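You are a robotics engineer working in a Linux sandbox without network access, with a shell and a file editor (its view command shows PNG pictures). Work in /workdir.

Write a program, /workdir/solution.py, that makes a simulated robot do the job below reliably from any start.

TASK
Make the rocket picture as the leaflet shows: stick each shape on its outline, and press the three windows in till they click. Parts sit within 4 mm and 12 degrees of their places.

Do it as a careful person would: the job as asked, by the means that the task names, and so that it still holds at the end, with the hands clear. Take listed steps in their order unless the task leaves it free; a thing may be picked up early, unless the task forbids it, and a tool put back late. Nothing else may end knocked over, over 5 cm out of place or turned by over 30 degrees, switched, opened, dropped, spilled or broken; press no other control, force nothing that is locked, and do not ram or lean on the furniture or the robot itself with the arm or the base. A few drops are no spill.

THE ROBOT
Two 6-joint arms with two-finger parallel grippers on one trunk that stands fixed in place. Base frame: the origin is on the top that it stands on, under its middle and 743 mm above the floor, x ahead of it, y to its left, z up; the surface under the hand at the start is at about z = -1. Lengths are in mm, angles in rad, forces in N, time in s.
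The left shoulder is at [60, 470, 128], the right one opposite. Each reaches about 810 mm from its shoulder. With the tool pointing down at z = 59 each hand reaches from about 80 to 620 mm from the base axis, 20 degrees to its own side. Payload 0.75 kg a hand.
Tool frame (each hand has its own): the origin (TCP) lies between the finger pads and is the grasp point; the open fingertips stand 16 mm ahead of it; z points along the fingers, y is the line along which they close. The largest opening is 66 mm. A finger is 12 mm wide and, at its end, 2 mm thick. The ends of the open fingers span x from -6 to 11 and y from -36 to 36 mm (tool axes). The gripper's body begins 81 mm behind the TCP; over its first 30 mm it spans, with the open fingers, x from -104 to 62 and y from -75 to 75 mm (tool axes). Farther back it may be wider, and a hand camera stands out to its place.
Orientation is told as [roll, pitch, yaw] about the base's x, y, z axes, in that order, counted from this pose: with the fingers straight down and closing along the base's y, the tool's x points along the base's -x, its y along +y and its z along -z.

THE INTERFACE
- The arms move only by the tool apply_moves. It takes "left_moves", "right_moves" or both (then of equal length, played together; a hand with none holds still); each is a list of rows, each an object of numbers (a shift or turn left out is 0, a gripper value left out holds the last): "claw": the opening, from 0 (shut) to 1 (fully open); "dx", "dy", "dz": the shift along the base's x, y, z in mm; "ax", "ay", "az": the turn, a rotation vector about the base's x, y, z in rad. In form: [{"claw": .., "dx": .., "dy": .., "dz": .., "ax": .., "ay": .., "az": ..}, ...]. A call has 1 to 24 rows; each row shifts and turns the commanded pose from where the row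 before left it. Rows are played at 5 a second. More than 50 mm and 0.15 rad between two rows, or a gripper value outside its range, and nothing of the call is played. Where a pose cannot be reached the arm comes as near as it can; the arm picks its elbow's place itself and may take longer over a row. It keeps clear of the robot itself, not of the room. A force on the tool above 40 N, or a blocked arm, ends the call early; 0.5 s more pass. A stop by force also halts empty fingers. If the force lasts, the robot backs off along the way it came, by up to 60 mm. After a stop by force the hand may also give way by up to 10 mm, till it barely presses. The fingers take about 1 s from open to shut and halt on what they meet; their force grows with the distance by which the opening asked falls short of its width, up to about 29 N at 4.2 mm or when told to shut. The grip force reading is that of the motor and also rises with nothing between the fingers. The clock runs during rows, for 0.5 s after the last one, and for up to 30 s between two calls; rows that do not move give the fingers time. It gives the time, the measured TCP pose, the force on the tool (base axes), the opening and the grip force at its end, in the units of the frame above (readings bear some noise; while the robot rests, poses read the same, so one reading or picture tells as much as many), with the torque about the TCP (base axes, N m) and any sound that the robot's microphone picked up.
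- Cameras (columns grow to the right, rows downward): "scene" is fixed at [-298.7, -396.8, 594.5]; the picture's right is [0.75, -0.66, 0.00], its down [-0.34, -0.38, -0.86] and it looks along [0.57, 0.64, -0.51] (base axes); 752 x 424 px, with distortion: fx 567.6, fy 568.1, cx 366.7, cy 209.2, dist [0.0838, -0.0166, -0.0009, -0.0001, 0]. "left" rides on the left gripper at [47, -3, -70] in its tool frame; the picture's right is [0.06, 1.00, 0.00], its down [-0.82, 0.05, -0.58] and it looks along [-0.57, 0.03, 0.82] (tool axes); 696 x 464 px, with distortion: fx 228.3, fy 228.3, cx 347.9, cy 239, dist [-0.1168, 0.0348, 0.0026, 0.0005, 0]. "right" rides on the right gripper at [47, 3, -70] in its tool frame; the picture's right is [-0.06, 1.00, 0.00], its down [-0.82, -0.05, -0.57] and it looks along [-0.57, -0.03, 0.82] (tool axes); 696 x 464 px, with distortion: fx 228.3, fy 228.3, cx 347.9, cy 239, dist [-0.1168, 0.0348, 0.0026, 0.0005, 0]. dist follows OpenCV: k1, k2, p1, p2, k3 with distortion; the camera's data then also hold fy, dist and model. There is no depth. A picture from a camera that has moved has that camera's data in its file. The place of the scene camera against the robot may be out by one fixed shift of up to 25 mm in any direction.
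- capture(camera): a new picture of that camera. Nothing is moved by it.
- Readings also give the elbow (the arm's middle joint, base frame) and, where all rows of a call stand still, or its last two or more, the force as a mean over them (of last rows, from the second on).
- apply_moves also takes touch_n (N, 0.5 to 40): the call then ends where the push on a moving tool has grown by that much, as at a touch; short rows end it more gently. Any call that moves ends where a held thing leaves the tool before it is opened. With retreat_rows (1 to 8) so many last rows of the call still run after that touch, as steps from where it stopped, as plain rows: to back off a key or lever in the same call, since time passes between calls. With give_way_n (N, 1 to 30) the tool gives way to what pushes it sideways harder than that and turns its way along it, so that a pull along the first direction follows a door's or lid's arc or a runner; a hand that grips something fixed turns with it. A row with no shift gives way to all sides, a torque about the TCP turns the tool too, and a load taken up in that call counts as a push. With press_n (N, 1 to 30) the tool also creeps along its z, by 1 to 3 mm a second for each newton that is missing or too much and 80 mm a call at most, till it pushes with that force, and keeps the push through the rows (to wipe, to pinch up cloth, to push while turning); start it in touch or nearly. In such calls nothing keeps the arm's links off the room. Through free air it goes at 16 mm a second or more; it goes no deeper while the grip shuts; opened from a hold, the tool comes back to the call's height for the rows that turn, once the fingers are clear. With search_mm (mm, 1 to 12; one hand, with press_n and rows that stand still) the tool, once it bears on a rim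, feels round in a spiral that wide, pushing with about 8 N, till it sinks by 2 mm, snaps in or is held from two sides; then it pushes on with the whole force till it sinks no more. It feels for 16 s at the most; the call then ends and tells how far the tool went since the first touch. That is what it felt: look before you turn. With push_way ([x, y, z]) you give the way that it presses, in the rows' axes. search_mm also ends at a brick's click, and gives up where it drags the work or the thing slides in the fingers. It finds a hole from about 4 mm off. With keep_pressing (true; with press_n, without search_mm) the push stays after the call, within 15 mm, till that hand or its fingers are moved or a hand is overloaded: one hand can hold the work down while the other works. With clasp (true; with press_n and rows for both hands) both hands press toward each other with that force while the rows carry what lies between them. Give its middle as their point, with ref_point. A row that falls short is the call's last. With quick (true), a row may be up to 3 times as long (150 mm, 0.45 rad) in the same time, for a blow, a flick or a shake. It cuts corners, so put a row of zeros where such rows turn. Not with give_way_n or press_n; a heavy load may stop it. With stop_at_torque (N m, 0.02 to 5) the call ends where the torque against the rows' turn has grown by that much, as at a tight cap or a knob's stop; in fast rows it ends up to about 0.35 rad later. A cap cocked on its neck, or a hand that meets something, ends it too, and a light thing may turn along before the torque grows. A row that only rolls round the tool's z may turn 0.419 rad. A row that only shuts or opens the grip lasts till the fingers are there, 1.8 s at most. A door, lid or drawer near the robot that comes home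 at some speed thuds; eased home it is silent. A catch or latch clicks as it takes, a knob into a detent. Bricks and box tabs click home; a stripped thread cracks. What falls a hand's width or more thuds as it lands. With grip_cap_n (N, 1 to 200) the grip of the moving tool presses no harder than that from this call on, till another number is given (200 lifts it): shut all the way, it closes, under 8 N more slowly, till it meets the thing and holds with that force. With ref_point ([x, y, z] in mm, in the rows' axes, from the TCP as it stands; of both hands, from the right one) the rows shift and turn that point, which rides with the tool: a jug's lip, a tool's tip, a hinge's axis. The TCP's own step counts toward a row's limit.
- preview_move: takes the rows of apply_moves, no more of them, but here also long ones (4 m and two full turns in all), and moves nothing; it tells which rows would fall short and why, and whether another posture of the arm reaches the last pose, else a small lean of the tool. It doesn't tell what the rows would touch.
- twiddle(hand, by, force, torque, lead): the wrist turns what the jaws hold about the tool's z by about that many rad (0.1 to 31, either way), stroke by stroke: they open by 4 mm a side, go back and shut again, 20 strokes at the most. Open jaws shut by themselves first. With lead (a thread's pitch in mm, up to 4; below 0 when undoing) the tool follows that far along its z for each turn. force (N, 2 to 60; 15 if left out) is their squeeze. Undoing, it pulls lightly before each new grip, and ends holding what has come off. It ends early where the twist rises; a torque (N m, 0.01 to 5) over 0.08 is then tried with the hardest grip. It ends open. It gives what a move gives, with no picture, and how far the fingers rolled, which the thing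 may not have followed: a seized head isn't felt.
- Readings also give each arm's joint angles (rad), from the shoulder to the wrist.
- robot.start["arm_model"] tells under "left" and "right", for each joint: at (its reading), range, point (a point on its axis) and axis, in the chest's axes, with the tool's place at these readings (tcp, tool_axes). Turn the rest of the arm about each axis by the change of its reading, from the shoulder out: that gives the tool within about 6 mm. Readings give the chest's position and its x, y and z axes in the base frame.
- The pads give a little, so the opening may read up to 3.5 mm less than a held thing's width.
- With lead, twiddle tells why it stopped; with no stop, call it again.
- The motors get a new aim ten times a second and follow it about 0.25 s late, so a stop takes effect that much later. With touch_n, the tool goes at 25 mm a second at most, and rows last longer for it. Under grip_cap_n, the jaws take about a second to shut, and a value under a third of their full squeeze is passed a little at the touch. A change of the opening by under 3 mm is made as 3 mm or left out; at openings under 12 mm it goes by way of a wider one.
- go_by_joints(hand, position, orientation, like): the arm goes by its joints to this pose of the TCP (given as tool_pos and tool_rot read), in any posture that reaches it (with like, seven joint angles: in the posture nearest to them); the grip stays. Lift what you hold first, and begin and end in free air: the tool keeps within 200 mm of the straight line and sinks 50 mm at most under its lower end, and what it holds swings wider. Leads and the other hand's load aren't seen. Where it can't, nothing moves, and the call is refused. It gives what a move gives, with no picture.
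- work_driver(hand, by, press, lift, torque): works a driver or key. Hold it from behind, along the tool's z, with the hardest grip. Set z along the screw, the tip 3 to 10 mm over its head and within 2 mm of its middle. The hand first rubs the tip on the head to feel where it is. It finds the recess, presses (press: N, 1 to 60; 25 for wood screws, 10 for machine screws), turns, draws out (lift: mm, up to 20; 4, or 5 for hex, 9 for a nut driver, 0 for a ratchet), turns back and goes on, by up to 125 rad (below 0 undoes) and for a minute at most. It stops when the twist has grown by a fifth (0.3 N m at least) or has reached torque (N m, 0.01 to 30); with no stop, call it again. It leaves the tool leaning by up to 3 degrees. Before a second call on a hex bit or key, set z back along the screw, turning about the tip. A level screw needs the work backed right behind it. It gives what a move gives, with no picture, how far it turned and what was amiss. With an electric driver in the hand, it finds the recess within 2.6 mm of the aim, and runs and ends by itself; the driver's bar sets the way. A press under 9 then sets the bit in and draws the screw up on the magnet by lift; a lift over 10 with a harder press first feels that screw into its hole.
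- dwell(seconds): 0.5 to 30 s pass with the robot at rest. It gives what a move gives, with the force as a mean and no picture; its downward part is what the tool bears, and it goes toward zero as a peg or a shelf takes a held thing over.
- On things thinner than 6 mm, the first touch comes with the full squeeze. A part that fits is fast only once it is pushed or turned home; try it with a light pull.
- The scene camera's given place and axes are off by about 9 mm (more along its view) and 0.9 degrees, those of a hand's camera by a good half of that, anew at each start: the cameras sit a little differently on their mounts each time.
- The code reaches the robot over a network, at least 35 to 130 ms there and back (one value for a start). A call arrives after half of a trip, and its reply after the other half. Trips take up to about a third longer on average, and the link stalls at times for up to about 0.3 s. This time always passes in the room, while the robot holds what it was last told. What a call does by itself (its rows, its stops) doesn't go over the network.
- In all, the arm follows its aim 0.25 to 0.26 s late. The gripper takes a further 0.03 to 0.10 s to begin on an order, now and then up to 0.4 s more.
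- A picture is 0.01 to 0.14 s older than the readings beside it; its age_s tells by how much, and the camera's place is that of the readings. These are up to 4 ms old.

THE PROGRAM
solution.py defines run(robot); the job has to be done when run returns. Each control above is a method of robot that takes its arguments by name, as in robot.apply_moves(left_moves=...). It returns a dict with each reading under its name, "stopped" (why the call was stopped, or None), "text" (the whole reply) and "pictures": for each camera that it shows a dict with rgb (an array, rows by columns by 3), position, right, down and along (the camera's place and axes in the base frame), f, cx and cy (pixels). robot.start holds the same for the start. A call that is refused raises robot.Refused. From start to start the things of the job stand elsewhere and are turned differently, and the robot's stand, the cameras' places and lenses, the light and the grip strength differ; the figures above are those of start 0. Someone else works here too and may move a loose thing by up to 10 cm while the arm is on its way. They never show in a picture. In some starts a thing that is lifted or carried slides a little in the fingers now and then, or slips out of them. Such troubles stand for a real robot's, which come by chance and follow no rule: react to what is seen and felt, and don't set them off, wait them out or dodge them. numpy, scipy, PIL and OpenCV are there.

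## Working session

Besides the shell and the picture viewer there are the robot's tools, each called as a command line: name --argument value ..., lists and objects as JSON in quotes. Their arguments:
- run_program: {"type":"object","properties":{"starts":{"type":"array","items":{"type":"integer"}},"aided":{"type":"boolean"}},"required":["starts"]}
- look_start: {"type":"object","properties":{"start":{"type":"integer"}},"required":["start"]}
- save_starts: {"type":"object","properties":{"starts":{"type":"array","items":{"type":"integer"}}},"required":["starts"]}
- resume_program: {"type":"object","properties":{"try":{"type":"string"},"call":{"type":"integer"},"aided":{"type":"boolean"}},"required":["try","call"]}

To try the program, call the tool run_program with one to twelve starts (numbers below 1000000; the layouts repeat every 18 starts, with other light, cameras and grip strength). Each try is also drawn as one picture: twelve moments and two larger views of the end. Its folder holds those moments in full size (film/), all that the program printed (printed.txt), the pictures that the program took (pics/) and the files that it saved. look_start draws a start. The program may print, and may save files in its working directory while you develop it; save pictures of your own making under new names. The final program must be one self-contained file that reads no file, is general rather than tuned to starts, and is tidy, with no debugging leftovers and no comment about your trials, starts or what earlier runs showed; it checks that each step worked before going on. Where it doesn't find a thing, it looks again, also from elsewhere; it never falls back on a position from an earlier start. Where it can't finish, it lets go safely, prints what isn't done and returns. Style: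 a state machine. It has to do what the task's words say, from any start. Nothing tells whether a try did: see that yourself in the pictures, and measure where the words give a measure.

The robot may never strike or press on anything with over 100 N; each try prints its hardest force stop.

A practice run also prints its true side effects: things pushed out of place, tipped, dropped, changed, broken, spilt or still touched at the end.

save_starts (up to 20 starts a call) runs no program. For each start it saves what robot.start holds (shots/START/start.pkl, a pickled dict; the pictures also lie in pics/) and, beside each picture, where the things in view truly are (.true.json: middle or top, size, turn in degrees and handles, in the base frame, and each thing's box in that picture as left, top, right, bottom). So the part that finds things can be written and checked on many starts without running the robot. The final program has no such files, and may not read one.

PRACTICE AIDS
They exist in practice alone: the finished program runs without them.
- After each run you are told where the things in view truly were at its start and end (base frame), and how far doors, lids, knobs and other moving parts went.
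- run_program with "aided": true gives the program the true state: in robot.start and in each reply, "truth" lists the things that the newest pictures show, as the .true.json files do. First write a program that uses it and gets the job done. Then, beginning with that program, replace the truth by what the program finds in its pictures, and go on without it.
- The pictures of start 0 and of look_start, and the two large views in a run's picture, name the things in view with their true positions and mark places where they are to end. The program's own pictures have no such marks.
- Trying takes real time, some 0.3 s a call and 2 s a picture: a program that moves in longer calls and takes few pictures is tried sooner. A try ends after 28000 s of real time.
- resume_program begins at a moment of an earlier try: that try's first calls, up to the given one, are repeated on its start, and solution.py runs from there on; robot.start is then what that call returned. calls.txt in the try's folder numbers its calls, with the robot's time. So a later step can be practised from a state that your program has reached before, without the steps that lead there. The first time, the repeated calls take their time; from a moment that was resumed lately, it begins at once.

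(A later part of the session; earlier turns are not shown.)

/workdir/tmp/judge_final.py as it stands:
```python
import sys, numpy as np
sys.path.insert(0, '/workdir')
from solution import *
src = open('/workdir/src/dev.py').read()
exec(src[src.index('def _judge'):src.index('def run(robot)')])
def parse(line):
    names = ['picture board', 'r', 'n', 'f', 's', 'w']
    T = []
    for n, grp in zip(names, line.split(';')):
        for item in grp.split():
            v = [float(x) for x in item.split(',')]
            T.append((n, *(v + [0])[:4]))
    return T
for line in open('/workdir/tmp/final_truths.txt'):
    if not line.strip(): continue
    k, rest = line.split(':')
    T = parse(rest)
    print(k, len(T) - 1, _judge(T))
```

run_program --starts '[112,113,114,115,116,117]'

```text
start 112: the program ran to its end; ended at 1017 s after 455 calls; force stops 0; side effects: none; picture: runs/061_start112/film.png
truly, at the start (base frame, mm): picture board middle [279.0, 55.0, 1.0], turned -83.0 degrees; rocket body middle [331.0, 262.0, 4.0], turned 10.0 degrees; nose cone middle [376.0, -240.0, 4.0], turned 6.0 degrees; flame shape middle [86.0, 296.0, 3.0], turned 121.0 degrees; flame shape middle [206.0, 384.0, 2.0], turned 68.0 degrees; flame shape middle [40.0, 82.0, 2.0], turned -154.0 degrees; flame shape middle [420.0, -137.0, 4.0], turned -3.0 degrees; star shape middle [366.0, -134.0, 4.0], turned -77.0 degrees; star shape middle [325.0, 380.0, 4.0], turned 176.0 degrees; star shape middle [262.0, -202.0, 4.0], turned 97.0 degrees; star shape middle [236.0, 265.0, 4.0], turned -46.0 degrees; window disc middle [392.0, -84.0, 5.0], turned -173.0 degrees; window disc middle [186.0, -99.0, 5.0], turned 39.0 degrees; window disc middle [295.0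, -85.0, 5.0], turned -100.0 degrees; leaflet middle [548.0, 88.0, 130.0], turned -83.0 degrees; letter tile middle [319.0, -346.0, 24.0], turned -83.0 degrees
truly, at the end (base frame, mm): picture board middle [277.0, 53.0, 1.0], turned -83.0 degrees; rocket body middle [284.0, 53.0, 8.0], turned 98.0 degrees; nose cone middle [359.0, 70.0, 8.0], turned 37.0 degrees; flame shape middle [192.0, 85.0, 8.0], turned -108.0 degrees; flame shape middle [193.0, 30.0, 8.0], turned -74.0 degrees; flame shape middle [200.0, 1.0, 8.0], turned -56.0 degrees; flame shape middle [189.0, 56.0, 8.0], turned -92.0 degrees; star shape middle [367.0, 131.0, 8.0], turned -83.0 degrees; star shape middle [351.0, -5.0, 8.0], turned 61.0 degrees; star shape middle [282.0, 122.0, 8.0], turned -155.0 degrees; star shape middle [262.0, -16.0, 8.0], turned -11.0 degrees; window disc middle [322.0, 58.0, 15.0], turned -167.0 degrees; window disc middle [284.0, 53.0, 15.0], turned -75.0 degrees; window disc middle [247.0, 48.0, 15.0], turned -92.0 degrees; letter tile middle [327.0, -408.0, 24.0], turned -83.0 degrees; letter tile middle [334.0, -470.0, 24.0], turned -83.0 degrees

start 113: the program ran to its end; ended at 1226 s after 555 calls; force stops 0; side effects: none; picture: runs/061_start113/film.png
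truly, at the start (base frame, mm): picture board middle [313.0, 52.0, -1.0], turned -83.0 degrees; rocket body middle [250.0, 334.0, 2.0], turned 2.0 degrees; nose cone middle [126.0, -156.0, 1.0], turned -173.0 degrees; flame shape middle [225.0, 190.0, 2.0], turned -15.0 degrees; flame shape middle [88.0, 35.0, 1.0], turned 124.0 degrees; flame shape middle [130.0, -277.0, 1.0], turned 121.0 degrees; flame shape middle [302.0, -97.0, 2.0], turned 56.0 degrees; star shape middle [367.0, -211.0, 2.0], turned 23.0 degrees; star shape middle [371.0, 224.0, 2.0], turned -28.0 degrees; star shape middle [278.0, -289.0, 1.0], turned -75.0 degrees; star shape middle [371.0, 348.0, 2.0], turned 65.0 degrees; window disc middle [354.0, -148.0, 4.0], turned 6.0 degrees; window disc middle [444.0, -142.0, 4.0], turned -93.0 degrees; window disc middle [272.0, -219.0, 4.0], turned 133.0 degrees; letter tile middle [353.0, -357.0, 23.0], turned -82.0 degrees; letter tile middle [441.0, -376.0, 23.0], turned -82.0 degrees
truly, at the end (base frame, mm): picture board middle [309.0, 50.0, -1.0], turned -83.0 degrees; rocket body middle [315.0, 50.0, 6.0], turned 97.0 degrees; nose cone middle [390.0, 66.0, 6.0], turned 37.0 degrees; flame shape middle [227.0, 25.0, 6.0], turned -74.0 degrees; flame shape middle [223.0, 79.0, 6.0], turned -110.0 degrees; flame shape middle [233.0, -1.0, 6.0], turned -56.0 degrees; flame shape middle [222.0, 51.0, 6.0], turned -92.0 degrees; star shape middle [396.0, 128.0, 6.0], turned 133.0 degrees; star shape middle [385.0, -10.0, 6.0], turned -83.0 degrees; star shape middle [313.0, 122.0, 6.0], turned -11.0 degrees; star shape middle [293.0, -24.0, 6.0], turned 133.0 degrees; window disc middle [315.0, 50.0, 14.0], turned 132.0 degrees; window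 disc middle [353.0, 55.0, 14.0], turned -86.0 degrees; window disc middle [278.0, 45.0, 14.0], turned 81.0 degrees; letter tile middle [361.0, -418.0, 23.0], turned -82.0 degrees; letter tile middle [277.0, -429.0, 23.0], turned -82.0 degrees
Stopped in STICK: something lies on the outline

start 114: the program ran to its end; ended at 995 s after 440 calls; force stops 0; side effects: none; picture: runs/061_start114/film.png
truly, at the start (base frame, mm): picture board middle [346.0, 97.0, -6.0], turned -97.0 degrees; rocket body middle [436.0, 366.0, -3.0], turned 34.0 degrees; nose cone middle [257.0, -225.0, -3.0], turned -44.0 degrees; flame shape middle [126.0, 152.0, -4.0], turned 139.0 degrees; flame shape middle [69.0, 185.0, -4.0], turned -157.0 degrees; flame shape middle [388.0, -62.0, -3.0], turned -177.0 degrees; flame shape middle [375.0, -248.0, -4.0], turned 110.0 degrees; star shape middle [118.0, -78.0, -4.0], turned -135.0 degrees; star shape middle [279.0, 358.0, -3.0], turned 99.0 degrees; star shape middle [128.0, 51.0, -4.0], turned -44.0 degrees; star shape middle [82.0, 265.0, -4.0], turned -147.0 degrees; window disc middle [333.0, 212.0, -1.0], turned 74.0 degrees; window disc middle [361.0, 262.0, -1.0], turned 57.0 degrees; window disc middle [338.0, -115.0, -1.0], turned 126.0 degrees; leaflet middle [612.0, 65.0, 124.0], turned -96.0 degrees; letter tile middle [287.0, -302.0, 18.0], turned -97.0 degrees
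truly, at the end (base frame, mm): picture board middle [344.0, 100.0, -6.0], turned -97.0 degrees; rocket body middle [351.0, 99.0, 1.0], turned 83.0 degrees; nose cone middle [425.0, 82.0, 1.0], turned 143.0 degrees; flame shape middle [258.0, 98.0, 1.0], turned -88.0 degrees; flame shape middle [262.0, 124.0, 1.0], turned -105.0 degrees; flame shape middle [266.0, 150.0, 1.0], turned -124.0 degrees; flame shape middle [259.0, 71.0, 1.0], turned -69.0 degrees; star shape middle [448.0, 156.0, 1.0], turned 119.0 degrees; star shape middle [403.0, 28.0, 1.0], turned -25.0 degrees; star shape middle [366.0, 168.0, 1.0], turned -97.0 degrees; star shape middle [314.0, 33.0, 1.0], turned -97.0 degrees; window disc middle [351.0, 99.0, 9.0], turned 38.0 degrees; window disc middle [314.0, 104.0, 9.0], turned 22.0 degrees; window disc middle [389.0, 95.0, 9.0], turned -91.0 degrees; letter tile middle [360.0, -404.0, 18.0], turned -97.0 degrees; letter tile middle [272.0, -425.0, 18.0], turned -97.0 degrees

start 115: the program ran to its end; ended at 1032 s after 473 calls; force stops 0; side effects: none; picture: runs/061_start115/film.png
truly, at the start (base frame, mm): picture board middle [329.0, 65.0, 2.0], turned -83.0 degrees; rocket body middle [318.0, 277.0, 5.0], turned -74.0 degrees; nose cone middle [167.0, -144.0, 4.0], turned -26.0 degrees; flame shape middle [422.0, 304.0, 5.0], turned -169.0 degrees; flame shape middle [206.0, 205.0, 5.0], turned 141.0 degrees; flame shape middle [311.0, -170.0, 5.0], turned 102.0 degrees; flame shape middle [255.0, -106.0, 5.0], turned -144.0 degrees; star shape middle [387.0, -150.0, 5.0], turned 58.0 degrees; star shape middle [360.0, 366.0, 5.0], turned 60.0 degrees; star shape middle [418.0, -258.0, 4.0], turned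 -114.0 degrees; star shape middle [212.0, 344.0, 5.0], turned -76.0 degrees; window disc middle [142.0, 119.0, 5.0], turned 126.0 degrees; window disc middle [360.0, -88.0, 7.0], turned 25.0 degrees; window disc middle [77.0, 21.0, 5.0], turned -4.0 degrees; letter tile middle [370.0, -336.0, 26.0], turned -83.0 degrees; letter tile middle [286.0, -347.0, 26.0], turned -83.0 degrees
truly, at the end (base frame, mm): picture board middle [325.0, 66.0, 2.0], turned -83.0 degrees; rocket body middle [332.0, 66.0, 9.0], turned -83.0 degrees; nose cone middle [420.0, 77.0, 9.0], turned -83.0 degrees; flame shape middle [239.0, 95.0, 9.0], turned -110.0 degrees; flame shape middle [239.0, 68.0, 9.0], turned -92.0 degrees; flame shape middle [247.0, 15.0, 9.0], turned -57.0 degrees; flame shape middle [242.0, 41.0, 9.0], turned -75.0 degrees; star shape middle [416.0, 147.0, 9.0], turned -83.0 degrees; star shape middle [400.0, 4.0, 9.0], turned -155.0 degrees; star shape middle [329.0, 138.0, 9.0], turned -11.0 degrees; star shape middle [311.0, -6.0, 9.0], turned -83.0 degrees; window disc middle [295.0, 62.0, 17.0], turned 163.0 degrees; window disc middle [332.0, 66.0, 17.0], turned -177.0 degrees; window disc middle [370.0, 70.0, 17.0], turned -160.0 degrees; letter tile middle [293.0, -409.0, 26.0], turned -83.0 degrees; letter tile middle [301.0, -470.0, 26.0], turned -83.0 degrees

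start 116: the program ran to its end; ended at 874 s after 411 calls; force stops 0; side effects: none; picture: runs/061_start116/film.png
truly, at the start (base frame, mm): picture board middle [301.0, 129.0, 3.0], turned -86.0 degrees; rocket body middle [257.0, 271.0, 6.0], turned -84.0 degrees; nose cone middle [366.0, -73.0, 6.0], turned -91.0 degrees; flame shape middle [303.0, 371.0, 6.0], turned -114.0 degrees; flame shape middle [228.0, 473.0, 5.0], turned 174.0 degrees; flame shape middle [49.0, 156.0, 5.0], turned -84.0 degrees; flame shape middle [263.0, -92.0, 6.0], turned 55.0 degrees; star shape middle [270.0, -226.0, 5.0], turned 101.0 degrees; star shape middle [190.0, 354.0, 6.0], turned 92.0 degrees; star shape middle [143.0, -68.0, 5.0], turned -139.0 degrees; star shape middle [369.0, 301.0, 6.0], turned -68.0 degrees; window disc middle [234.0, -147.0, 8.0], turned 175.0 degrees; window disc middle [360.0, -141.0, 8.0], turned -60.0 degrees; window disc middle [123.0, 273.0, 6.0], turned -109.0 degrees; leaflet middle [573.0, 148.0, 133.0], turned -83.0 degrees; letter tile middle [321.0, -274.0, 27.0], turned -86.0 degrees
truly, at the end (base frame, mm): picture board middle [302.0, 132.0, 3.0], turned -86.0 degrees; rocket body middle [309.0, 132.0, 10.0], turned -86.0 degrees; nose cone middle [384.0, 131.0, 10.0], turned 154.0 degrees; flame shape middle [216.0, 138.0, 10.0], turned -95.0 degrees; flame shape middle [223.0, 87.0, 10.0], turned -59.0 degrees; flame shape middle [217.0, 112.0, 10.0], turned -77.0 degrees; flame shape middle [217.0, 165.0, 10.0], turned -113.0 degrees; star shape middle [392.0, 209.0, 10.0], turned 58.0 degrees; star shape middle [371.0, 70.0, 10.0], turned 58.0 degrees; star shape middle [308.0, 202.0, 10.0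], turned -158.0 degrees; star shape middle [283.0, 62.0, 10.0], turned -14.0 degrees; window disc middle [309.0, 132.0, 18.0], turned 28.0 degrees; window disc middle [346.0, 135.0, 18.0], turned -55.0 degrees; window disc middle [271.0, 130.0, 18.0], turned -102.0 degrees; letter tile middle [331.0, -398.0, 27.0], turned -86.0 degrees; letter tile middle [246.0, -404.0, 27.0], turned -86.0 degrees

start 117: the program ran to its end; ended at 995 s after 460 calls; force stops 0; side effects: none; picture: runs/061_start117/film.png
truly, at the start (base frame, mm): picture board middle [343.0, 115.0, -6.0], turned -96.0 degrees; rocket body middle [363.0, 277.0, -3.0], turned -106.0 degrees; nose cone middle [473.0, -221.0, -3.0], turned -96.0 degrees; flame shape middle [136.0, 102.0, -4.0], turned -116.0 degrees; flame shape middle [98.0, 301.0, -4.0], turned -24.0 degrees; flame shape middle [54.0, -93.0, -4.0], turned 100.0 degrees; flame shape middle [413.0, -68.0, -3.0], turned -180.0 degrees; star shape middle [400.0, -136.0, -3.0], turned 48.0 degrees; star shape middle [421.0, 394.0, -3.0], turned 13.0 degrees; star shape middle [283.0, -91.0, -3.0], turned -86.0 degrees; star shape middle [286.0, 413.0, -3.0], turned 97.0 degrees; window disc middle [124.0, 4.0, -3.0], turned -92.0 degrees; window disc middle [368.0, -78.0, -1.0], turned 94.0 degrees; window disc middle [111.0, -186.0, -3.0], turned -72.0 degrees; letter tile middle [294.0, -285.0, 18.0], turned -96.0 degrees; letter tile middle [209.0, -276.0, 18.0], turned -96.0 degrees
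truly, at the end (base frame, mm): picture board middle [339.0, 119.0, -6.0], turned -96.0 degrees; rocket body middle [346.0, 117.0, 1.0], turned -95.0 degrees; nose cone middle [422.0, 119.0, 1.0], turned 25.0 degrees; flame shape middle [255.0, 140.0, 1.0], turned -105.0 degrees; flame shape middle [253.0, 114.0, 1.0], turned -87.0 degrees; flame shape middle [253.0, 86.0, 1.0], turned -68.0 degrees; flame shape middle [262.0, 168.0, 1.0], turned -123.0 degrees; star shape middle [444.0, 180.0, 1.0], turned -24.0 degrees; star shape middle [399.0, 47.0, 1.0], turned -24.0 degrees; star shape middle [359.0, 189.0, 1.0], turned -96.0 degrees; star shape middle [307.0, 54.0, 1.0], turned 48.0 degrees; window disc middle [308.0, 121.0, 9.0], turned -128.0 degrees; window disc middle [346.0, 117.0, 9.0], turned -92.0 degrees; window disc middle [384.0, 114.0, 9.0], turned -18.0 degrees; letter tile middle [282.0, -408.0, 18.0], turned -96.0 degrees; letter tile middle [369.0, -386.0, 18.0], turned -96.0 degrees
```

```bash
cd /workdir; cmp solution.py final_b.py && echo same; ls runs | tail -8; sed -i '/^11[2-7]:/d' tmp/final_truths.txt; cat >> tmp/final_truths.txt <<'EOF'
112: 277,53,1,-83; 284,53,8,98; 359,70,8,37; 192,85,8,-108 193,30,8,-74 200,1,8,-56 189,56,8,-92; 367,131,8,-83 351,-5,8,61 282,122,8,-155 262,-16,8,-11; 322,58,15 284,53,15 247,48,15
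113: 309,50,-1,-83; 315,50,6,97; 390,66,6,37; 227,25,6,-74 223,79,6,-110 233,-1,6,-56 222,51,6,-92; 396,128,6,133 385,-10,6,-83 313,122,6,-11 293,-24,6,133; 315,50,14 353,55,14 278,45,14
114: 344,100,-6,-97; 351,99,1,83; 425,82,1,143; 258,98,1,-88 262,124,1,-105 266,150,1,-124 259,71,1,-69; 448,156,1,119 403,28,1,-25 366,168,1,-97 314,33,1,-97; 351,99,9 314,104,9 389,95,9
115: 325,66,2,-83; 332,66,9,-83; 420,77,9,-83; 239,95,9,-110 239,68,9,-92 247,15,9,-57 242,41,9,-75; 416,147,9,-83 400,4,9,-155 329,138,9,-11 311,-6,9,-83; 295,62,17 332,66,17 370,70,17
116: 302,132,3,-86; 309,132,10,-86; 384,131,10,154; 216,138,10,-95 223,87,10,-59 217,112,10,-77 217,165,10,-113; 392,209,10,58 371,70,10,58 308,202,10,-158 283,62,10,-14; 309,132,18 346,135,18 271,130,18
117: 339,119,-6,-96; 346,117,1,-95; 422,119,1,25; 255,140,1,-105 253,114,1,-87 253,86,1,-68 262,168,1,-123; 444,180,1,-24 399,47,1,-24 359,189,1,-96 307,54,1,48; 308,121,9 346,117,9 384,114,9
EOF
python tmp/judge_final.py | tail -6
```

```text
same
060_start1034
060_start1035
061_start112
061_start113
061_start114
061_start115
061_start116
061_start117
112 13 JUDGE 13/13 r1.4/1 n1.8/0 f2.5/2 f1.8/0 f2.0/0 f2.3/0 s1.8/0 s1.9/0 s0.9/0 s1.6/0 w0.9/14 w1.4/14 w1.4/14
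113 13 JUDGE 13/13 r2.2/0 n1.0/0 f1.3/0 f1.1/0 f1.2/0 f2.5/0 s0.7/0 s0.9/0 s0.8/0 s0.7/0 w2.2/15 w1.8/15 w1.8/15
114 13 JUDGE 13/13 r0.9/0 n1.6/0 f1.2/0 f0.4/1 f1.4/0 f1.8/1 s1.3/0 s2.2/0 s0.3/0 s0.6/0 w0.9/15 w0.4/15 w0.9/15
115 13 JUDGE 13/13 r1.4/0 n2.5/0 f1.1/0 f1.2/0 f1.7/1 f1.4/1 s1.4/0 s1.0/0 s0.8/0 s0.5/0 w0.4/15 w1.4/15 w1.7/15
116 13 JUDGE 13/13 r1.1/0 n0.1/0 f1.7/0 f0.9/0 f1.6/0 f1.5/0 s2.0/0 s0.3/0 s2.0/0 s0.5/0 w1.1/15 w1.9/15 w1.1/15
117 13 JUDGE 13/13 r1.5/1 n2.3/1 f1.8/0 f0.5/0 f1.5/1 f0.6/0 s2.0/0 s1.1/0 s2.1/0 s1.0/0 w1.6/15 w1.5/15 w0.8/15
```

View /workdir/runs/061_start113/film.png

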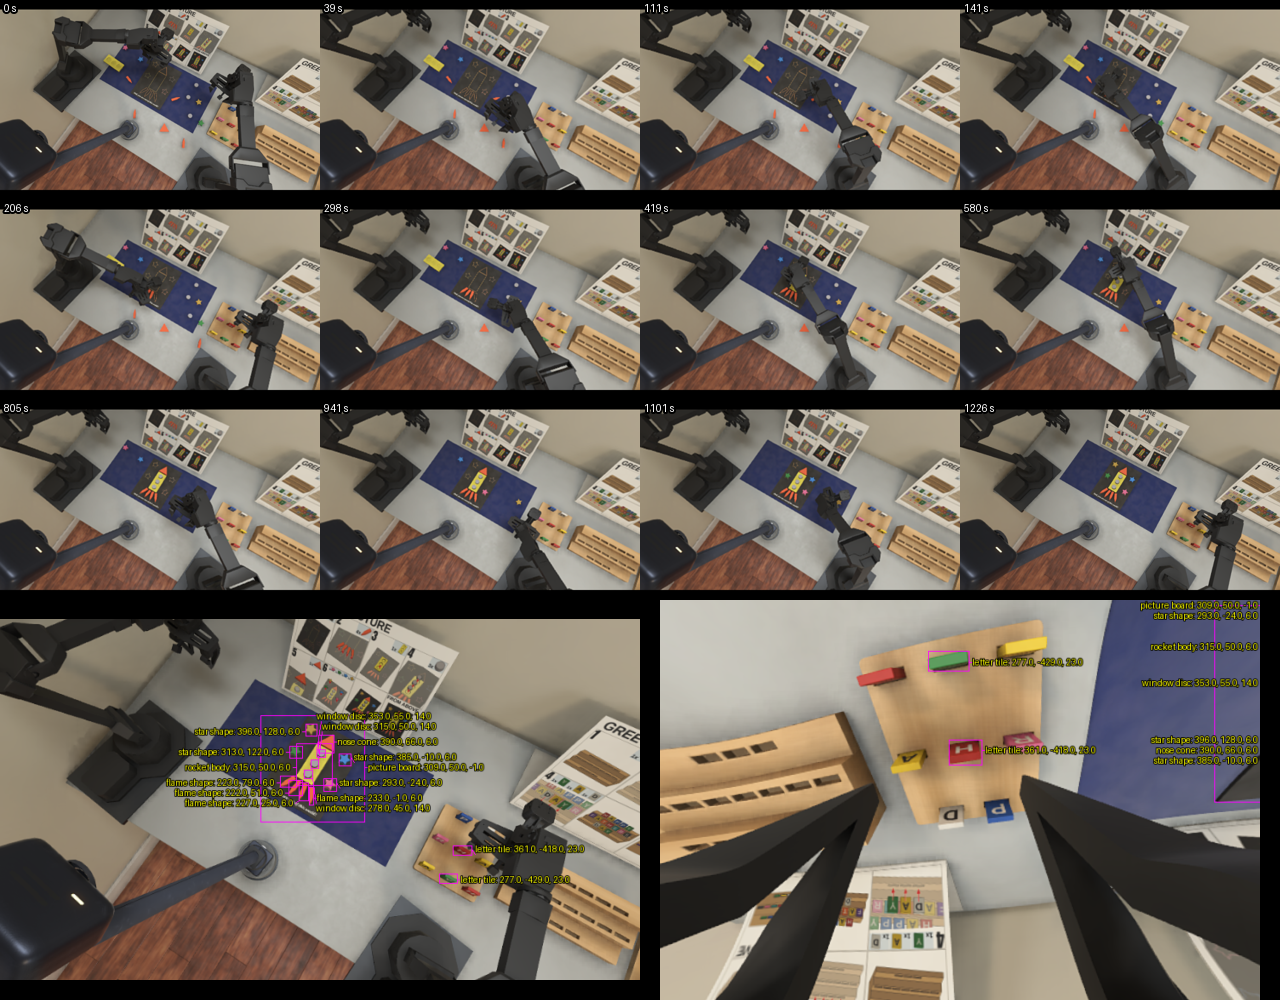

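```bash
cd /workdir; cmp solution.py final_b.py && echo same; ls runs | tail -3
```

```text
same
061_start115
061_start116
061_start117
```

run_program --starts '[118,119,120,121,122,123]'

```text
start 118: the program ran to its end; ended at 1035 s after 479 calls; force stops 0; side effects: none; picture: runs/062_start118/film.png
truly, at the start (base frame, mm): picture board middle [222.0, 104.0, -4.0], turned 87.0 degrees; rocket body middle [258.0, 414.0, -3.0], turned -100.0 degrees; nose cone middle [406.0, 6.0, -1.0], turned -71.0 degrees; flame shape middle [370.0, 346.0, -1.0], turned 114.0 degrees; flame shape middle [464.0, 296.0, -1.0], turned -41.0 degrees; flame shape middle [216.0, -53.0, -1.0], turned -46.0 degrees; flame shape middle [446.0, -111.0, -1.0], turned 55.0 degrees; star shape middle [311.0, -70.0, -1.0], turned 122.0 degrees; star shape middle [234.0, 271.0, -1.0], turned -21.0 degrees; star shape middle [81.0, -78.0, -3.0], turned -116.0 degrees; star shape middle [393.0, 279.0, -1.0], turned 155.0 degrees; window disc middle [368.0, -163.0, 0.0], turned 148.0 degrees; window disc middle [412.0, -175.0, 0.0], turned 176.0 degrees; window disc middle [405.0, 151.0, 0.0], turned -87.0 degrees; leaflet middle [600.0, 9.0, 125.0], turned -91.0 degrees; letter tile middle [308.0, -366.0, 19.0], turned -91.0 degrees
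truly, at the end (base frame, mm): picture board middle [218.0, 106.0, -4.0], turned 87.0 degrees; rocket body middle [212.0, 104.0, 3.0], turned -93.0 degrees; nose cone middle [135.0, 115.0, 3.0], turned -33.0 degrees; flame shape middle [303.0, 87.0, 3.0], turned 78.0 degrees; flame shape middle [299.0, 61.0, 3.0], turned 60.0 degrees; flame shape middle [305.0, 116.0, 3.0], turned 95.0 degrees; flame shape middle [302.0, 144.0, 3.0], turned 114.0 degrees; star shape middle [117.0, 40.0, 3.0], turned 159.0 degrees; star shape middle [158.0, 177.0, 3.0], turned -57.0 degrees; star shape middle [203.0, 33.0, 3.0], turned 159.0 degrees; star shape middle [245.0, 172.0, 3.0], turned 159.0 degrees; window disc middle [212.0, 104.0, 10.0], turned 21.0 degrees; window disc middle [174.0, 106.0, 10.0], turned -127.0 degrees; window disc middle [250.0, 103.0, 10.0], turned -90.0 degrees; letter tile middle [307.0, -428.0, 19.0], turned -91.0 degrees; letter tile middle [306.0, -490.0, 19.0], turned -91.0 degrees
Stopped in STICK: something lies on the outline

start 119: the program ran to its end; ended at 1053 s after 489 calls; force stops 0; side effects: none; picture: runs/062_start119/film.png
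truly, at the start (base frame, mm): picture board middle [329.0, 39.0, -3.0], turned -91.0 degrees; rocket body middle [344.0, 272.0, 0.0], turned -178.0 degrees; nose cone middle [368.0, -196.0, 0.0], turned -168.0 degrees; flame shape middle [237.0, 306.0, 0.0], turned -54.0 degrees; flame shape middle [447.0, 267.0, 0.0], turned -22.0 degrees; flame shape middle [115.0, -97.0, -1.0], turned -12.0 degrees; flame shape middle [141.0, 29.0, -1.0], turned -36.0 degrees; star shape middle [417.0, -110.0, 0.0], turned 118.0 degrees; star shape middle [25.0, 117.0, -1.0], turned 147.0 degrees; star shape middle [136.0, -172.0, -1.0], turned -124.0 degrees; star shape middle [275.0, 209.0, 0.0], turned -73.0 degrees; window disc middle [117.0, -31.0, 0.0], turned 131.0 degrees; window disc middle [122.0, 107.0, 0.0], turned 106.0 degrees; window disc middle [270.0, -104.0, 2.0], turned -119.0 degrees; leaflet middle [597.0, -2.0, 126.0], turned -91.0 degrees; letter tile middle [311.0, -364.0, 21.0], turned -91.0 degrees
truly, at the end (base frame, mm): picture board middle [322.0, 44.0, -3.0], turned -91.0 degrees; rocket body middle [328.0, 44.0, 4.0], turned -92.0 degrees; nose cone middle [417.0, 41.0, 4.0], turned -91.0 degrees; flame shape middle [237.0, 60.0, 4.0], turned -100.0 degrees; flame shape middle [240.0, 4.0, 4.0], turned -65.0 degrees; flame shape middle [240.0, 85.0, 4.0], turned -118.0 degrees; flame shape middle [237.0, 31.0, 4.0], turned -81.0 degrees; star shape middle [422.0, 106.0, 4.0], turned -163.0 degrees; star shape middle [390.0, -26.0, 4.0], turned -91.0 degrees; star shape middle [335.0, 112.0, 4.0], turned 124.0 degrees; star shape middle [296.0, -24.0, 4.0], turned -19.0 degrees; window disc middle [328.0, 44.0, 12.0], turned 110.0 degrees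; window disc middle [290.0, 45.0, 12.0], turned 101.0 degrees; window disc middle [366.0, 43.0, 12.0], turned 87.0 degrees; letter tile middle [310.0, -426.0, 21.0], turned -91.0 degrees; letter tile middle [308.0, -488.0, 21.0], turned -91.0 degrees

start 120: the program ran to its end; ended at 1063 s after 488 calls; force stops 0; side effects: none; picture: runs/062_start120/film.png
truly, at the start (base frame, mm): picture board middle [357.0, 52.0, -5.0], turned -89.0 degrees; rocket body middle [302.0, 278.0, -2.0], turned -29.0 degrees; nose cone middle [366.0, -201.0, -2.0], turned 53.0 degrees; flame shape middle [118.0, -74.0, -3.0], turned 132.0 degrees; flame shape middle [409.0, 308.0, -2.0], turned -123.0 degrees; flame shape middle [158.0, -256.0, -3.0], turned -109.0 degrees; flame shape middle [144.0, 91.0, -3.0], turned 157.0 degrees; star shape middle [254.0, -103.0, -2.0], turned 75.0 degrees; star shape middle [76.0, 77.0, -3.0], turned 131.0 degrees; star shape middle [230.0, -291.0, -3.0], turned -25.0 degrees; star shape middle [159.0, 321.0, -3.0], turned 173.0 degrees; window disc middle [121.0, -136.0, -2.0], turned 92.0 degrees; window disc middle [292.0, -208.0, 0.0], turned 42.0 degrees; window disc middle [450.0, -94.0, 0.0], turned 47.0 degrees; letter tile middle [333.0, -370.0, 19.0], turned -91.0 degrees; letter tile middle [248.0, -368.0, 19.0], turned -91.0 degrees
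truly, at the end (base frame, mm): picture board middle [353.0, 48.0, -5.0], turned -89.0 degrees; rocket body middle [360.0, 49.0, 2.0], turned 91.0 degrees; nose cone middle [447.0, 50.0, 2.0], turned -89.0 degrees; flame shape middle [270.0, 5.0, 2.0], turned -62.0 degrees; flame shape middle [267.0, 60.0, 2.0], turned -99.0 degrees; flame shape middle [269.0, 34.0, 2.0], turned -81.0 degrees; flame shape middle [270.0, 86.0, 2.0], turned -116.0 degrees; star shape middle [452.0, 118.0, 2.0], turned -89.0 degrees; star shape middle [420.0, -21.0, 2.0], turned -161.0 degrees; star shape middle [363.0, 120.0, 2.0], turned 56.0 degrees; star shape middle [331.0, -21.0, 2.0], turned -86.0 degrees; window disc middle [322.0, 48.0, 10.0], turned 63.0 degrees; window disc middle [360.0, 49.0, 10.0], turned 44.0 degrees; window disc middle [398.0, 49.0, 10.0], turned 142.0 degrees; letter tile middle [332.0, -432.0, 19.0], turned -91.0 degrees; letter tile middle [333.0, -370.0, 19.0], turned -91.0 degrees

start 121: the program ran to its end; ended at 1217 s after 559 calls; force stops 0; side effects: none; picture: runs/062_start121/film.png
truly, at the start (base frame, mm): picture board middle [349.0, 56.0, -2.0], turned -89.0 degrees; rocket body middle [348.0, 249.0, 1.0], turned 26.0 degrees; nose cone middle [172.0, -147.0, -1.0], turned -81.0 degrees; flame shape middle [140.0, 186.0, -1.0], turned 44.0 degrees; flame shape middle [461.0, 268.0, 1.0], turned 145.0 degrees; flame shape middle [305.0, -307.0, -1.0], turned -11.0 degrees; flame shape middle [97.0, -31.0, -1.0], turned 82.0 degrees; star shape middle [411.0, -149.0, 1.0], turned 105.0 degrees; star shape middle [327.0, 371.0, -1.0], turned 146.0 degrees; star shape middle [263.0, -147.0, 1.0], turned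 132.0 degrees; star shape middle [436.0, 348.0, 1.0], turned -91.0 degrees; window disc middle [175.0, 77.0, 1.0], turned 109.0 degrees; window disc middle [356.0, -154.0, 2.0], turned -155.0 degrees; window disc middle [431.0, -300.0, 1.0], turned -104.0 degrees; leaflet middle [611.0, 63.0, 127.0], turned -89.0 degrees; letter tile middle [337.0, -367.0, 21.0], turned -90.0 degrees
truly, at the end (base frame, mm): picture board middle [348.0, 57.0, -2.0], turned -90.0 degrees; rocket body middle [355.0, 58.0, 5.0], turned 90.0 degrees; nose cone middle [431.0, 50.0, 5.0], turned 150.0 degrees; flame shape middle [261.0, 68.0, 5.0], turned -98.0 degrees; flame shape middle [265.0, 97.0, 5.0], turned -117.0 degrees; flame shape middle [261.0, 43.0, 5.0], turned -81.0 degrees; flame shape middle [265.0, 15.0, 5.0], turned -63.0 degrees; star shape middle [447.0, 127.0, 5.0], turned -89.0 degrees; star shape middle [414.0, -9.0, 5.0], turned -17.0 degrees; star shape middle [357.0, 127.0, 5.0], turned 127.0 degrees; star shape middle [325.0, -11.0, 5.0], turned -18.0 degrees; window disc middle [317.0, 57.0, 12.0], turned 108.0 degrees; window disc middle [355.0, 58.0, 12.0], turned -154.0 degrees; window disc middle [393.0, 58.0, 12.0], turned 18.0 degrees; letter tile middle [337.0, -429.0, 21.0], turned -90.0 degrees; letter tile middle [337.0, -367.0, 21.0], turned -90.0 degrees

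start 122: the program ran to its end; ended at 971 s after 441 calls; force stops 0; side effects: none; picture: runs/062_start122/film.png
truly, at the start (base frame, mm): picture board middle [326.0, 66.0, -1.0], turned -94.0 degrees; rocket body middle [338.0, 256.0, 2.0], turned -81.0 degrees; nose cone middle [215.0, -231.0, 2.0], turned 59.0 degrees; flame shape middle [47.0, 241.0, 0.0], turned -25.0 degrees; flame shape middle [435.0, 211.0, 2.0], turned 13.0 degrees; flame shape middle [119.0, -64.0, 0.0], turned -62.0 degrees; flame shape middle [76.0, 148.0, 0.0], turned -52.0 degrees; star shape middle [305.0, -149.0, 2.0], turned -16.0 degrees; star shape middle [227.0, 270.0, 2.0], turned -43.0 degrees; star shape middle [188.0, -159.0, 2.0], turned -15.0 degrees; star shape middle [109.0, 58.0, 0.0], turned 106.0 degrees; window disc middle [279.0, -274.0, 2.0], turned -97.0 degrees; window disc middle [221.0, -56.0, 3.0], turned -61.0 degrees; window disc middle [296.0, -97.0, 3.0], turned -23.0 degrees; leaflet middle [576.0, 25.0, 128.0], turned -92.0 degrees; letter tile middle [281.0, -332.0, 22.0], turned -93.0 degrees
truly, at the end (base frame, mm): picture board middle [321.0, 66.0, -1.0], turned -95.0 degrees; rocket body middle [328.0, 66.0, 6.0], turned -94.0 degrees; nose cone middle [403.0, 67.0, 6.0], turned 26.0 degrees; flame shape middle [240.0, 86.0, 6.0], turned -104.0 degrees; flame shape middle [237.0, 33.0, 6.0], turned -68.0 degrees; flame shape middle [242.0, 112.0, 6.0], turned -122.0 degrees; flame shape middle [236.0, 61.0, 6.0], turned -85.0 degrees; star shape middle [423.0, 124.0, 6.0], turned 121.0 degrees; star shape middle [379.0, -7.0, 6.0], turned 122.0 degrees; star shape middle [336.0, 136.0, 6.0], turned 49.0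 degrees; star shape middle [292.0, -5.0, 6.0], turned -167.0 degrees; window disc middle [366.0, 63.0, 13.0], turned 109.0 degrees; window disc middle [290.0, 69.0, 13.0], turned -66.0 degrees; window disc middle [328.0, 66.0, 13.0], turned -29.0 degrees; letter tile middle [362.0, -429.0, 22.0], turned -93.0 degrees; letter tile middle [275.0, -455.0, 22.0], turned -93.0 degrees

start 123: the program ran to its end; ended at 1029 s after 465 calls; force stops 0; side effects: none; picture: runs/062_start123/film.png
truly, at the start (base frame, mm): picture board middle [319.0, 42.0, 0.0], turned -76.0 degrees; rocket body middle [333.0, 231.0, 3.0], turned -51.0 degrees; nose cone middle [398.0, -119.0, 3.0], turned -163.0 degrees; flame shape middle [162.0, 277.0, 3.0], turned 57.0 degrees; flame shape middle [225.0, 455.0, 1.0], turned -23.0 degrees; flame shape middle [115.0, -82.0, 1.0], turned 126.0 degrees; flame shape middle [98.0, 35.0, 1.0], turned 94.0 degrees; star shape middle [315.0, -105.0, 3.0], turned 8.0 degrees; star shape middle [233.0, 322.0, 3.0], turned -133.0 degrees; star shape middle [166.0, -133.0, 1.0], turned -51.0 degrees; star shape middle [87.0, 238.0, 1.0], turned -20.0 degrees; window disc middle [265.0, -228.0, 4.0], turned -156.0 degrees; window disc middle [253.0, -145.0, 4.0], turned -77.0 degrees; window disc middle [319.0, -218.0, 4.0], turned -1.0 degrees; letter tile middle [380.0, -319.0, 23.0], turned -80.0 degrees; letter tile middle [296.0, -334.0, 23.0], turned -80.0 degrees
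truly, at the end (base frame, mm): picture board middle [318.0, 44.0, 0.0], turned -76.0 degrees; rocket body middle [325.0, 45.0, 7.0], turned -76.0 degrees; nose cone middle [401.0, 58.0, 7.0], turned 164.0 degrees; flame shape middle [233.0, 36.0, 7.0], turned -85.0 degrees; flame shape middle [250.0, -13.0, 7.0], turned -50.0 degrees; flame shape middle [238.0, 11.0, 7.0], turned -67.0 degrees; flame shape middle [228.0, 64.0, 7.0], turned -103.0 degrees; star shape middle [395.0, 135.0, 7.0], turned 68.0 degrees; star shape middle [397.0, -5.0, 7.0], turned 68.0 degrees; star shape middle [313.0, 114.0, 7.0], turned -149.0 degrees; star shape middle [311.0, -32.0, 7.0], turned 140.0 degrees; window disc middle [325.0, 45.0, 14.0], turned -25.0 degrees; window disc middle [288.0, 36.0, 14.0], turned -63.0 degrees; window disc middle [362.0, 54.0, 14.0], turned 43.0 degrees; letter tile middle [318.0, -456.0, 23.0], turned -80.0 degrees; letter tile middle [307.0, -395.0, 23.0], turned -80.0 degrees
```

```bash
cd /workdir; cmp solution.py final_b.py && echo same; sed -i -E '/^(11[89]|12[0-3]):/d' tmp/final_truths.txt; cat >> tmp/final_truths.txt <<'EOF'
118: 218,106,-4,87; 212,104,3,-93; 135,115,3,-33; 303,87,3,78 299,61,3,60 305,116,3,95 302,144,3,114; 117,40,3,159 158,177,3,-57 203,33,3,159 245,172,3,159; 212,104,10 174,106,10 250,103,10
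119: 322,44,-3,-91; 328,44,4,-92; 417,41,4,-91; 237,60,4,-100 240,4,4,-65 240,85,4,-118 237,31,4,-81; 422,106,4,-163 390,-26,4,-91 335,112,4,124 296,-24,4,-19; 328,44,12 290,45,12 366,43,12
120: 353,48,-5,-89; 360,49,2,91; 447,50,2,-89; 270,5,2,-62 267,60,2,-99 269,34,2,-81 270,86,2,-116; 452,118,2,-89 420,-21,2,-161 363,120,2,56 331,-21,2,-86; 322,48,10 360,49,10 398,49,10
121: 348,57,-2,-90; 355,58,5,90; 431,50,5,150; 261,68,5,-98 265,97,5,-117 261,43,5,-81 265,15,5,-63; 447,127,5,-89 414,-9,5,-17 357,127,5,127 325,-11,5,-18; 317,57,12 355,58,12 393,58,12
122: 321,66,-1,-95; 328,66,6,-94; 403,67,6,26; 240,86,6,-104 237,33,6,-68 242,112,6,-122 236,61,6,-85; 423,124,6,121 379,-7,6,122 336,136,6,49 292,-5,6,-167; 366,63,13 290,69,13 328,66,13
123: 318,44,0,-76; 325,45,7,-76; 401,58,7,164; 233,36,7,-85 250,-13,7,-50 238,11,7,-67 228,64,7,-103; 395,135,7,68 397,-5,7,68 313,114,7,-149 311,-32,7,140; 325,45,14 288,36,14 362,54,14
EOF
python tmp/judge_final.py | tail -12; grep -H . runs/06[12]_*/printed.txt
python - <<'EOF'
import cv2,glob,numpy as np
ims=[]
for d in sorted(glob.glob('runs/06[12]_*')):
    fs=sorted(glob.glob(d+'/pics/*t.png'))
    im=cv2.resize(cv2.imread(fs[-1]),None,fx=.55,fy=.55,interpolation=cv2.INTER_AREA)
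    cv2.putText(im,d[-3:]+' '+fs[-1].split('/')[-1][:3],(5,20),0,.6,(0,255,0),2);ims.append(im)
cv2.imwrite('tmp/ends_b.png',np.vstack([np.hstack(ims[i:i+4]) for i in (0,4,8)]))
EOF
```

```text
same
112 13 JUDGE 13/13 r1.4/1 n1.8/0 f2.5/2 f1.8/0 f2.0/0 f2.3/0 s1.8/0 s1.9/0 s0.9/0 s1.6/0 w0.9/14 w1.4/14 w1.4/14
113 13 JUDGE 13/13 r2.2/0 n1.0/0 f1.3/0 f1.1/0 f1.2/0 f2.5/0 s0.7/0 s0.9/0 s0.8/0 s0.7/0 w2.2/15 w1.8/15 w1.8/15
114 13 JUDGE 13/13 r0.9/0 n1.6/0 f1.2/0 f0.4/1 f1.4/0 f1.8/1 s1.3/0 s2.2/0 s0.3/0 s0.6/0 w0.9/15 w0.4/15 w0.9/15
115 13 JUDGE 13/13 r1.4/0 n2.5/0 f1.1/0 f1.2/0 f1.7/1 f1.4/1 s1.4/0 s1.0/0 s0.8/0 s0.5/0 w0.4/15 w1.4/15 w1.7/15
116 13 JUDGE 13/13 r1.1/0 n0.1/0 f1.7/0 f0.9/0 f1.6/0 f1.5/0 s2.0/0 s0.3/0 s2.0/0 s0.5/0 w1.1/15 w1.9/15 w1.1/15
117 13 JUDGE 13/13 r1.5/1 n2.3/1 f1.8/0 f0.5/0 f1.5/1 f0.6/0 s2.0/0 s1.1/0 s2.1/0 s1.0/0 w1.6/15 w1.5/15 w0.8/15
118 13 JUDGE 13/13 r3.1/0 n2.7/0 f1.5/0 f1.1/0 f1.9/1 f2.1/0 s1.9/0 s1.6/0 s2.4/0 s1.0/0 w3.1/14 w3.1/14 w2.5/14
119 13 JUDGE 13/13 r2.0/1 n2.2/0 f1.1/0 f1.4/1 f0.9/0 f0.9/1 s2.6/0 s1.6/0 s1.5/1 s1.4/0 w2.0/15 w2.1/15 w2.0/15
120 13 JUDGE 13/13 r1.3/0 n0.9/0 f2.0/0 f1.1/1 f1.1/1 f0.9/0 s0.5/0 s0.9/0 s1.1/1 s1.6/3 w1.1/15 w1.3/15 w1.0/15
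121 13 JUDGE 13/13 r1.4/0 n1.4/0 f3.5/1 f0.9/0 f2.4/0 f1.9/0 s2.1/1 s0.6/1 s1.9/1 s0.5/0 w1.0/14 w1.4/14 w1.4/14
122 13 JUDGE 13/13 r1.2/1 n1.5/1 f2.4/0 f1.4/0 f1.5/0 f1.3/1 s0.3/0 s1.5/1 s1.7/0 s1.7/0 w1.3/14 w1.2/14 w1.2/14
123 13 JUDGE 13/13 r1.2/0 n2.3/0 f0.8/0 f2.8/1 f1.3/0 f0.9/0 s0.6/0 s0.4/0 s1.0/1 s1.0/0 w1.2/14 w1.2/14 w1.3/14
runs/061_start113/printed.txt:Stopped in STICK: something lies on the outline
runs/062_start118/printed.txt:Stopped in STICK: something lies on the outline
```

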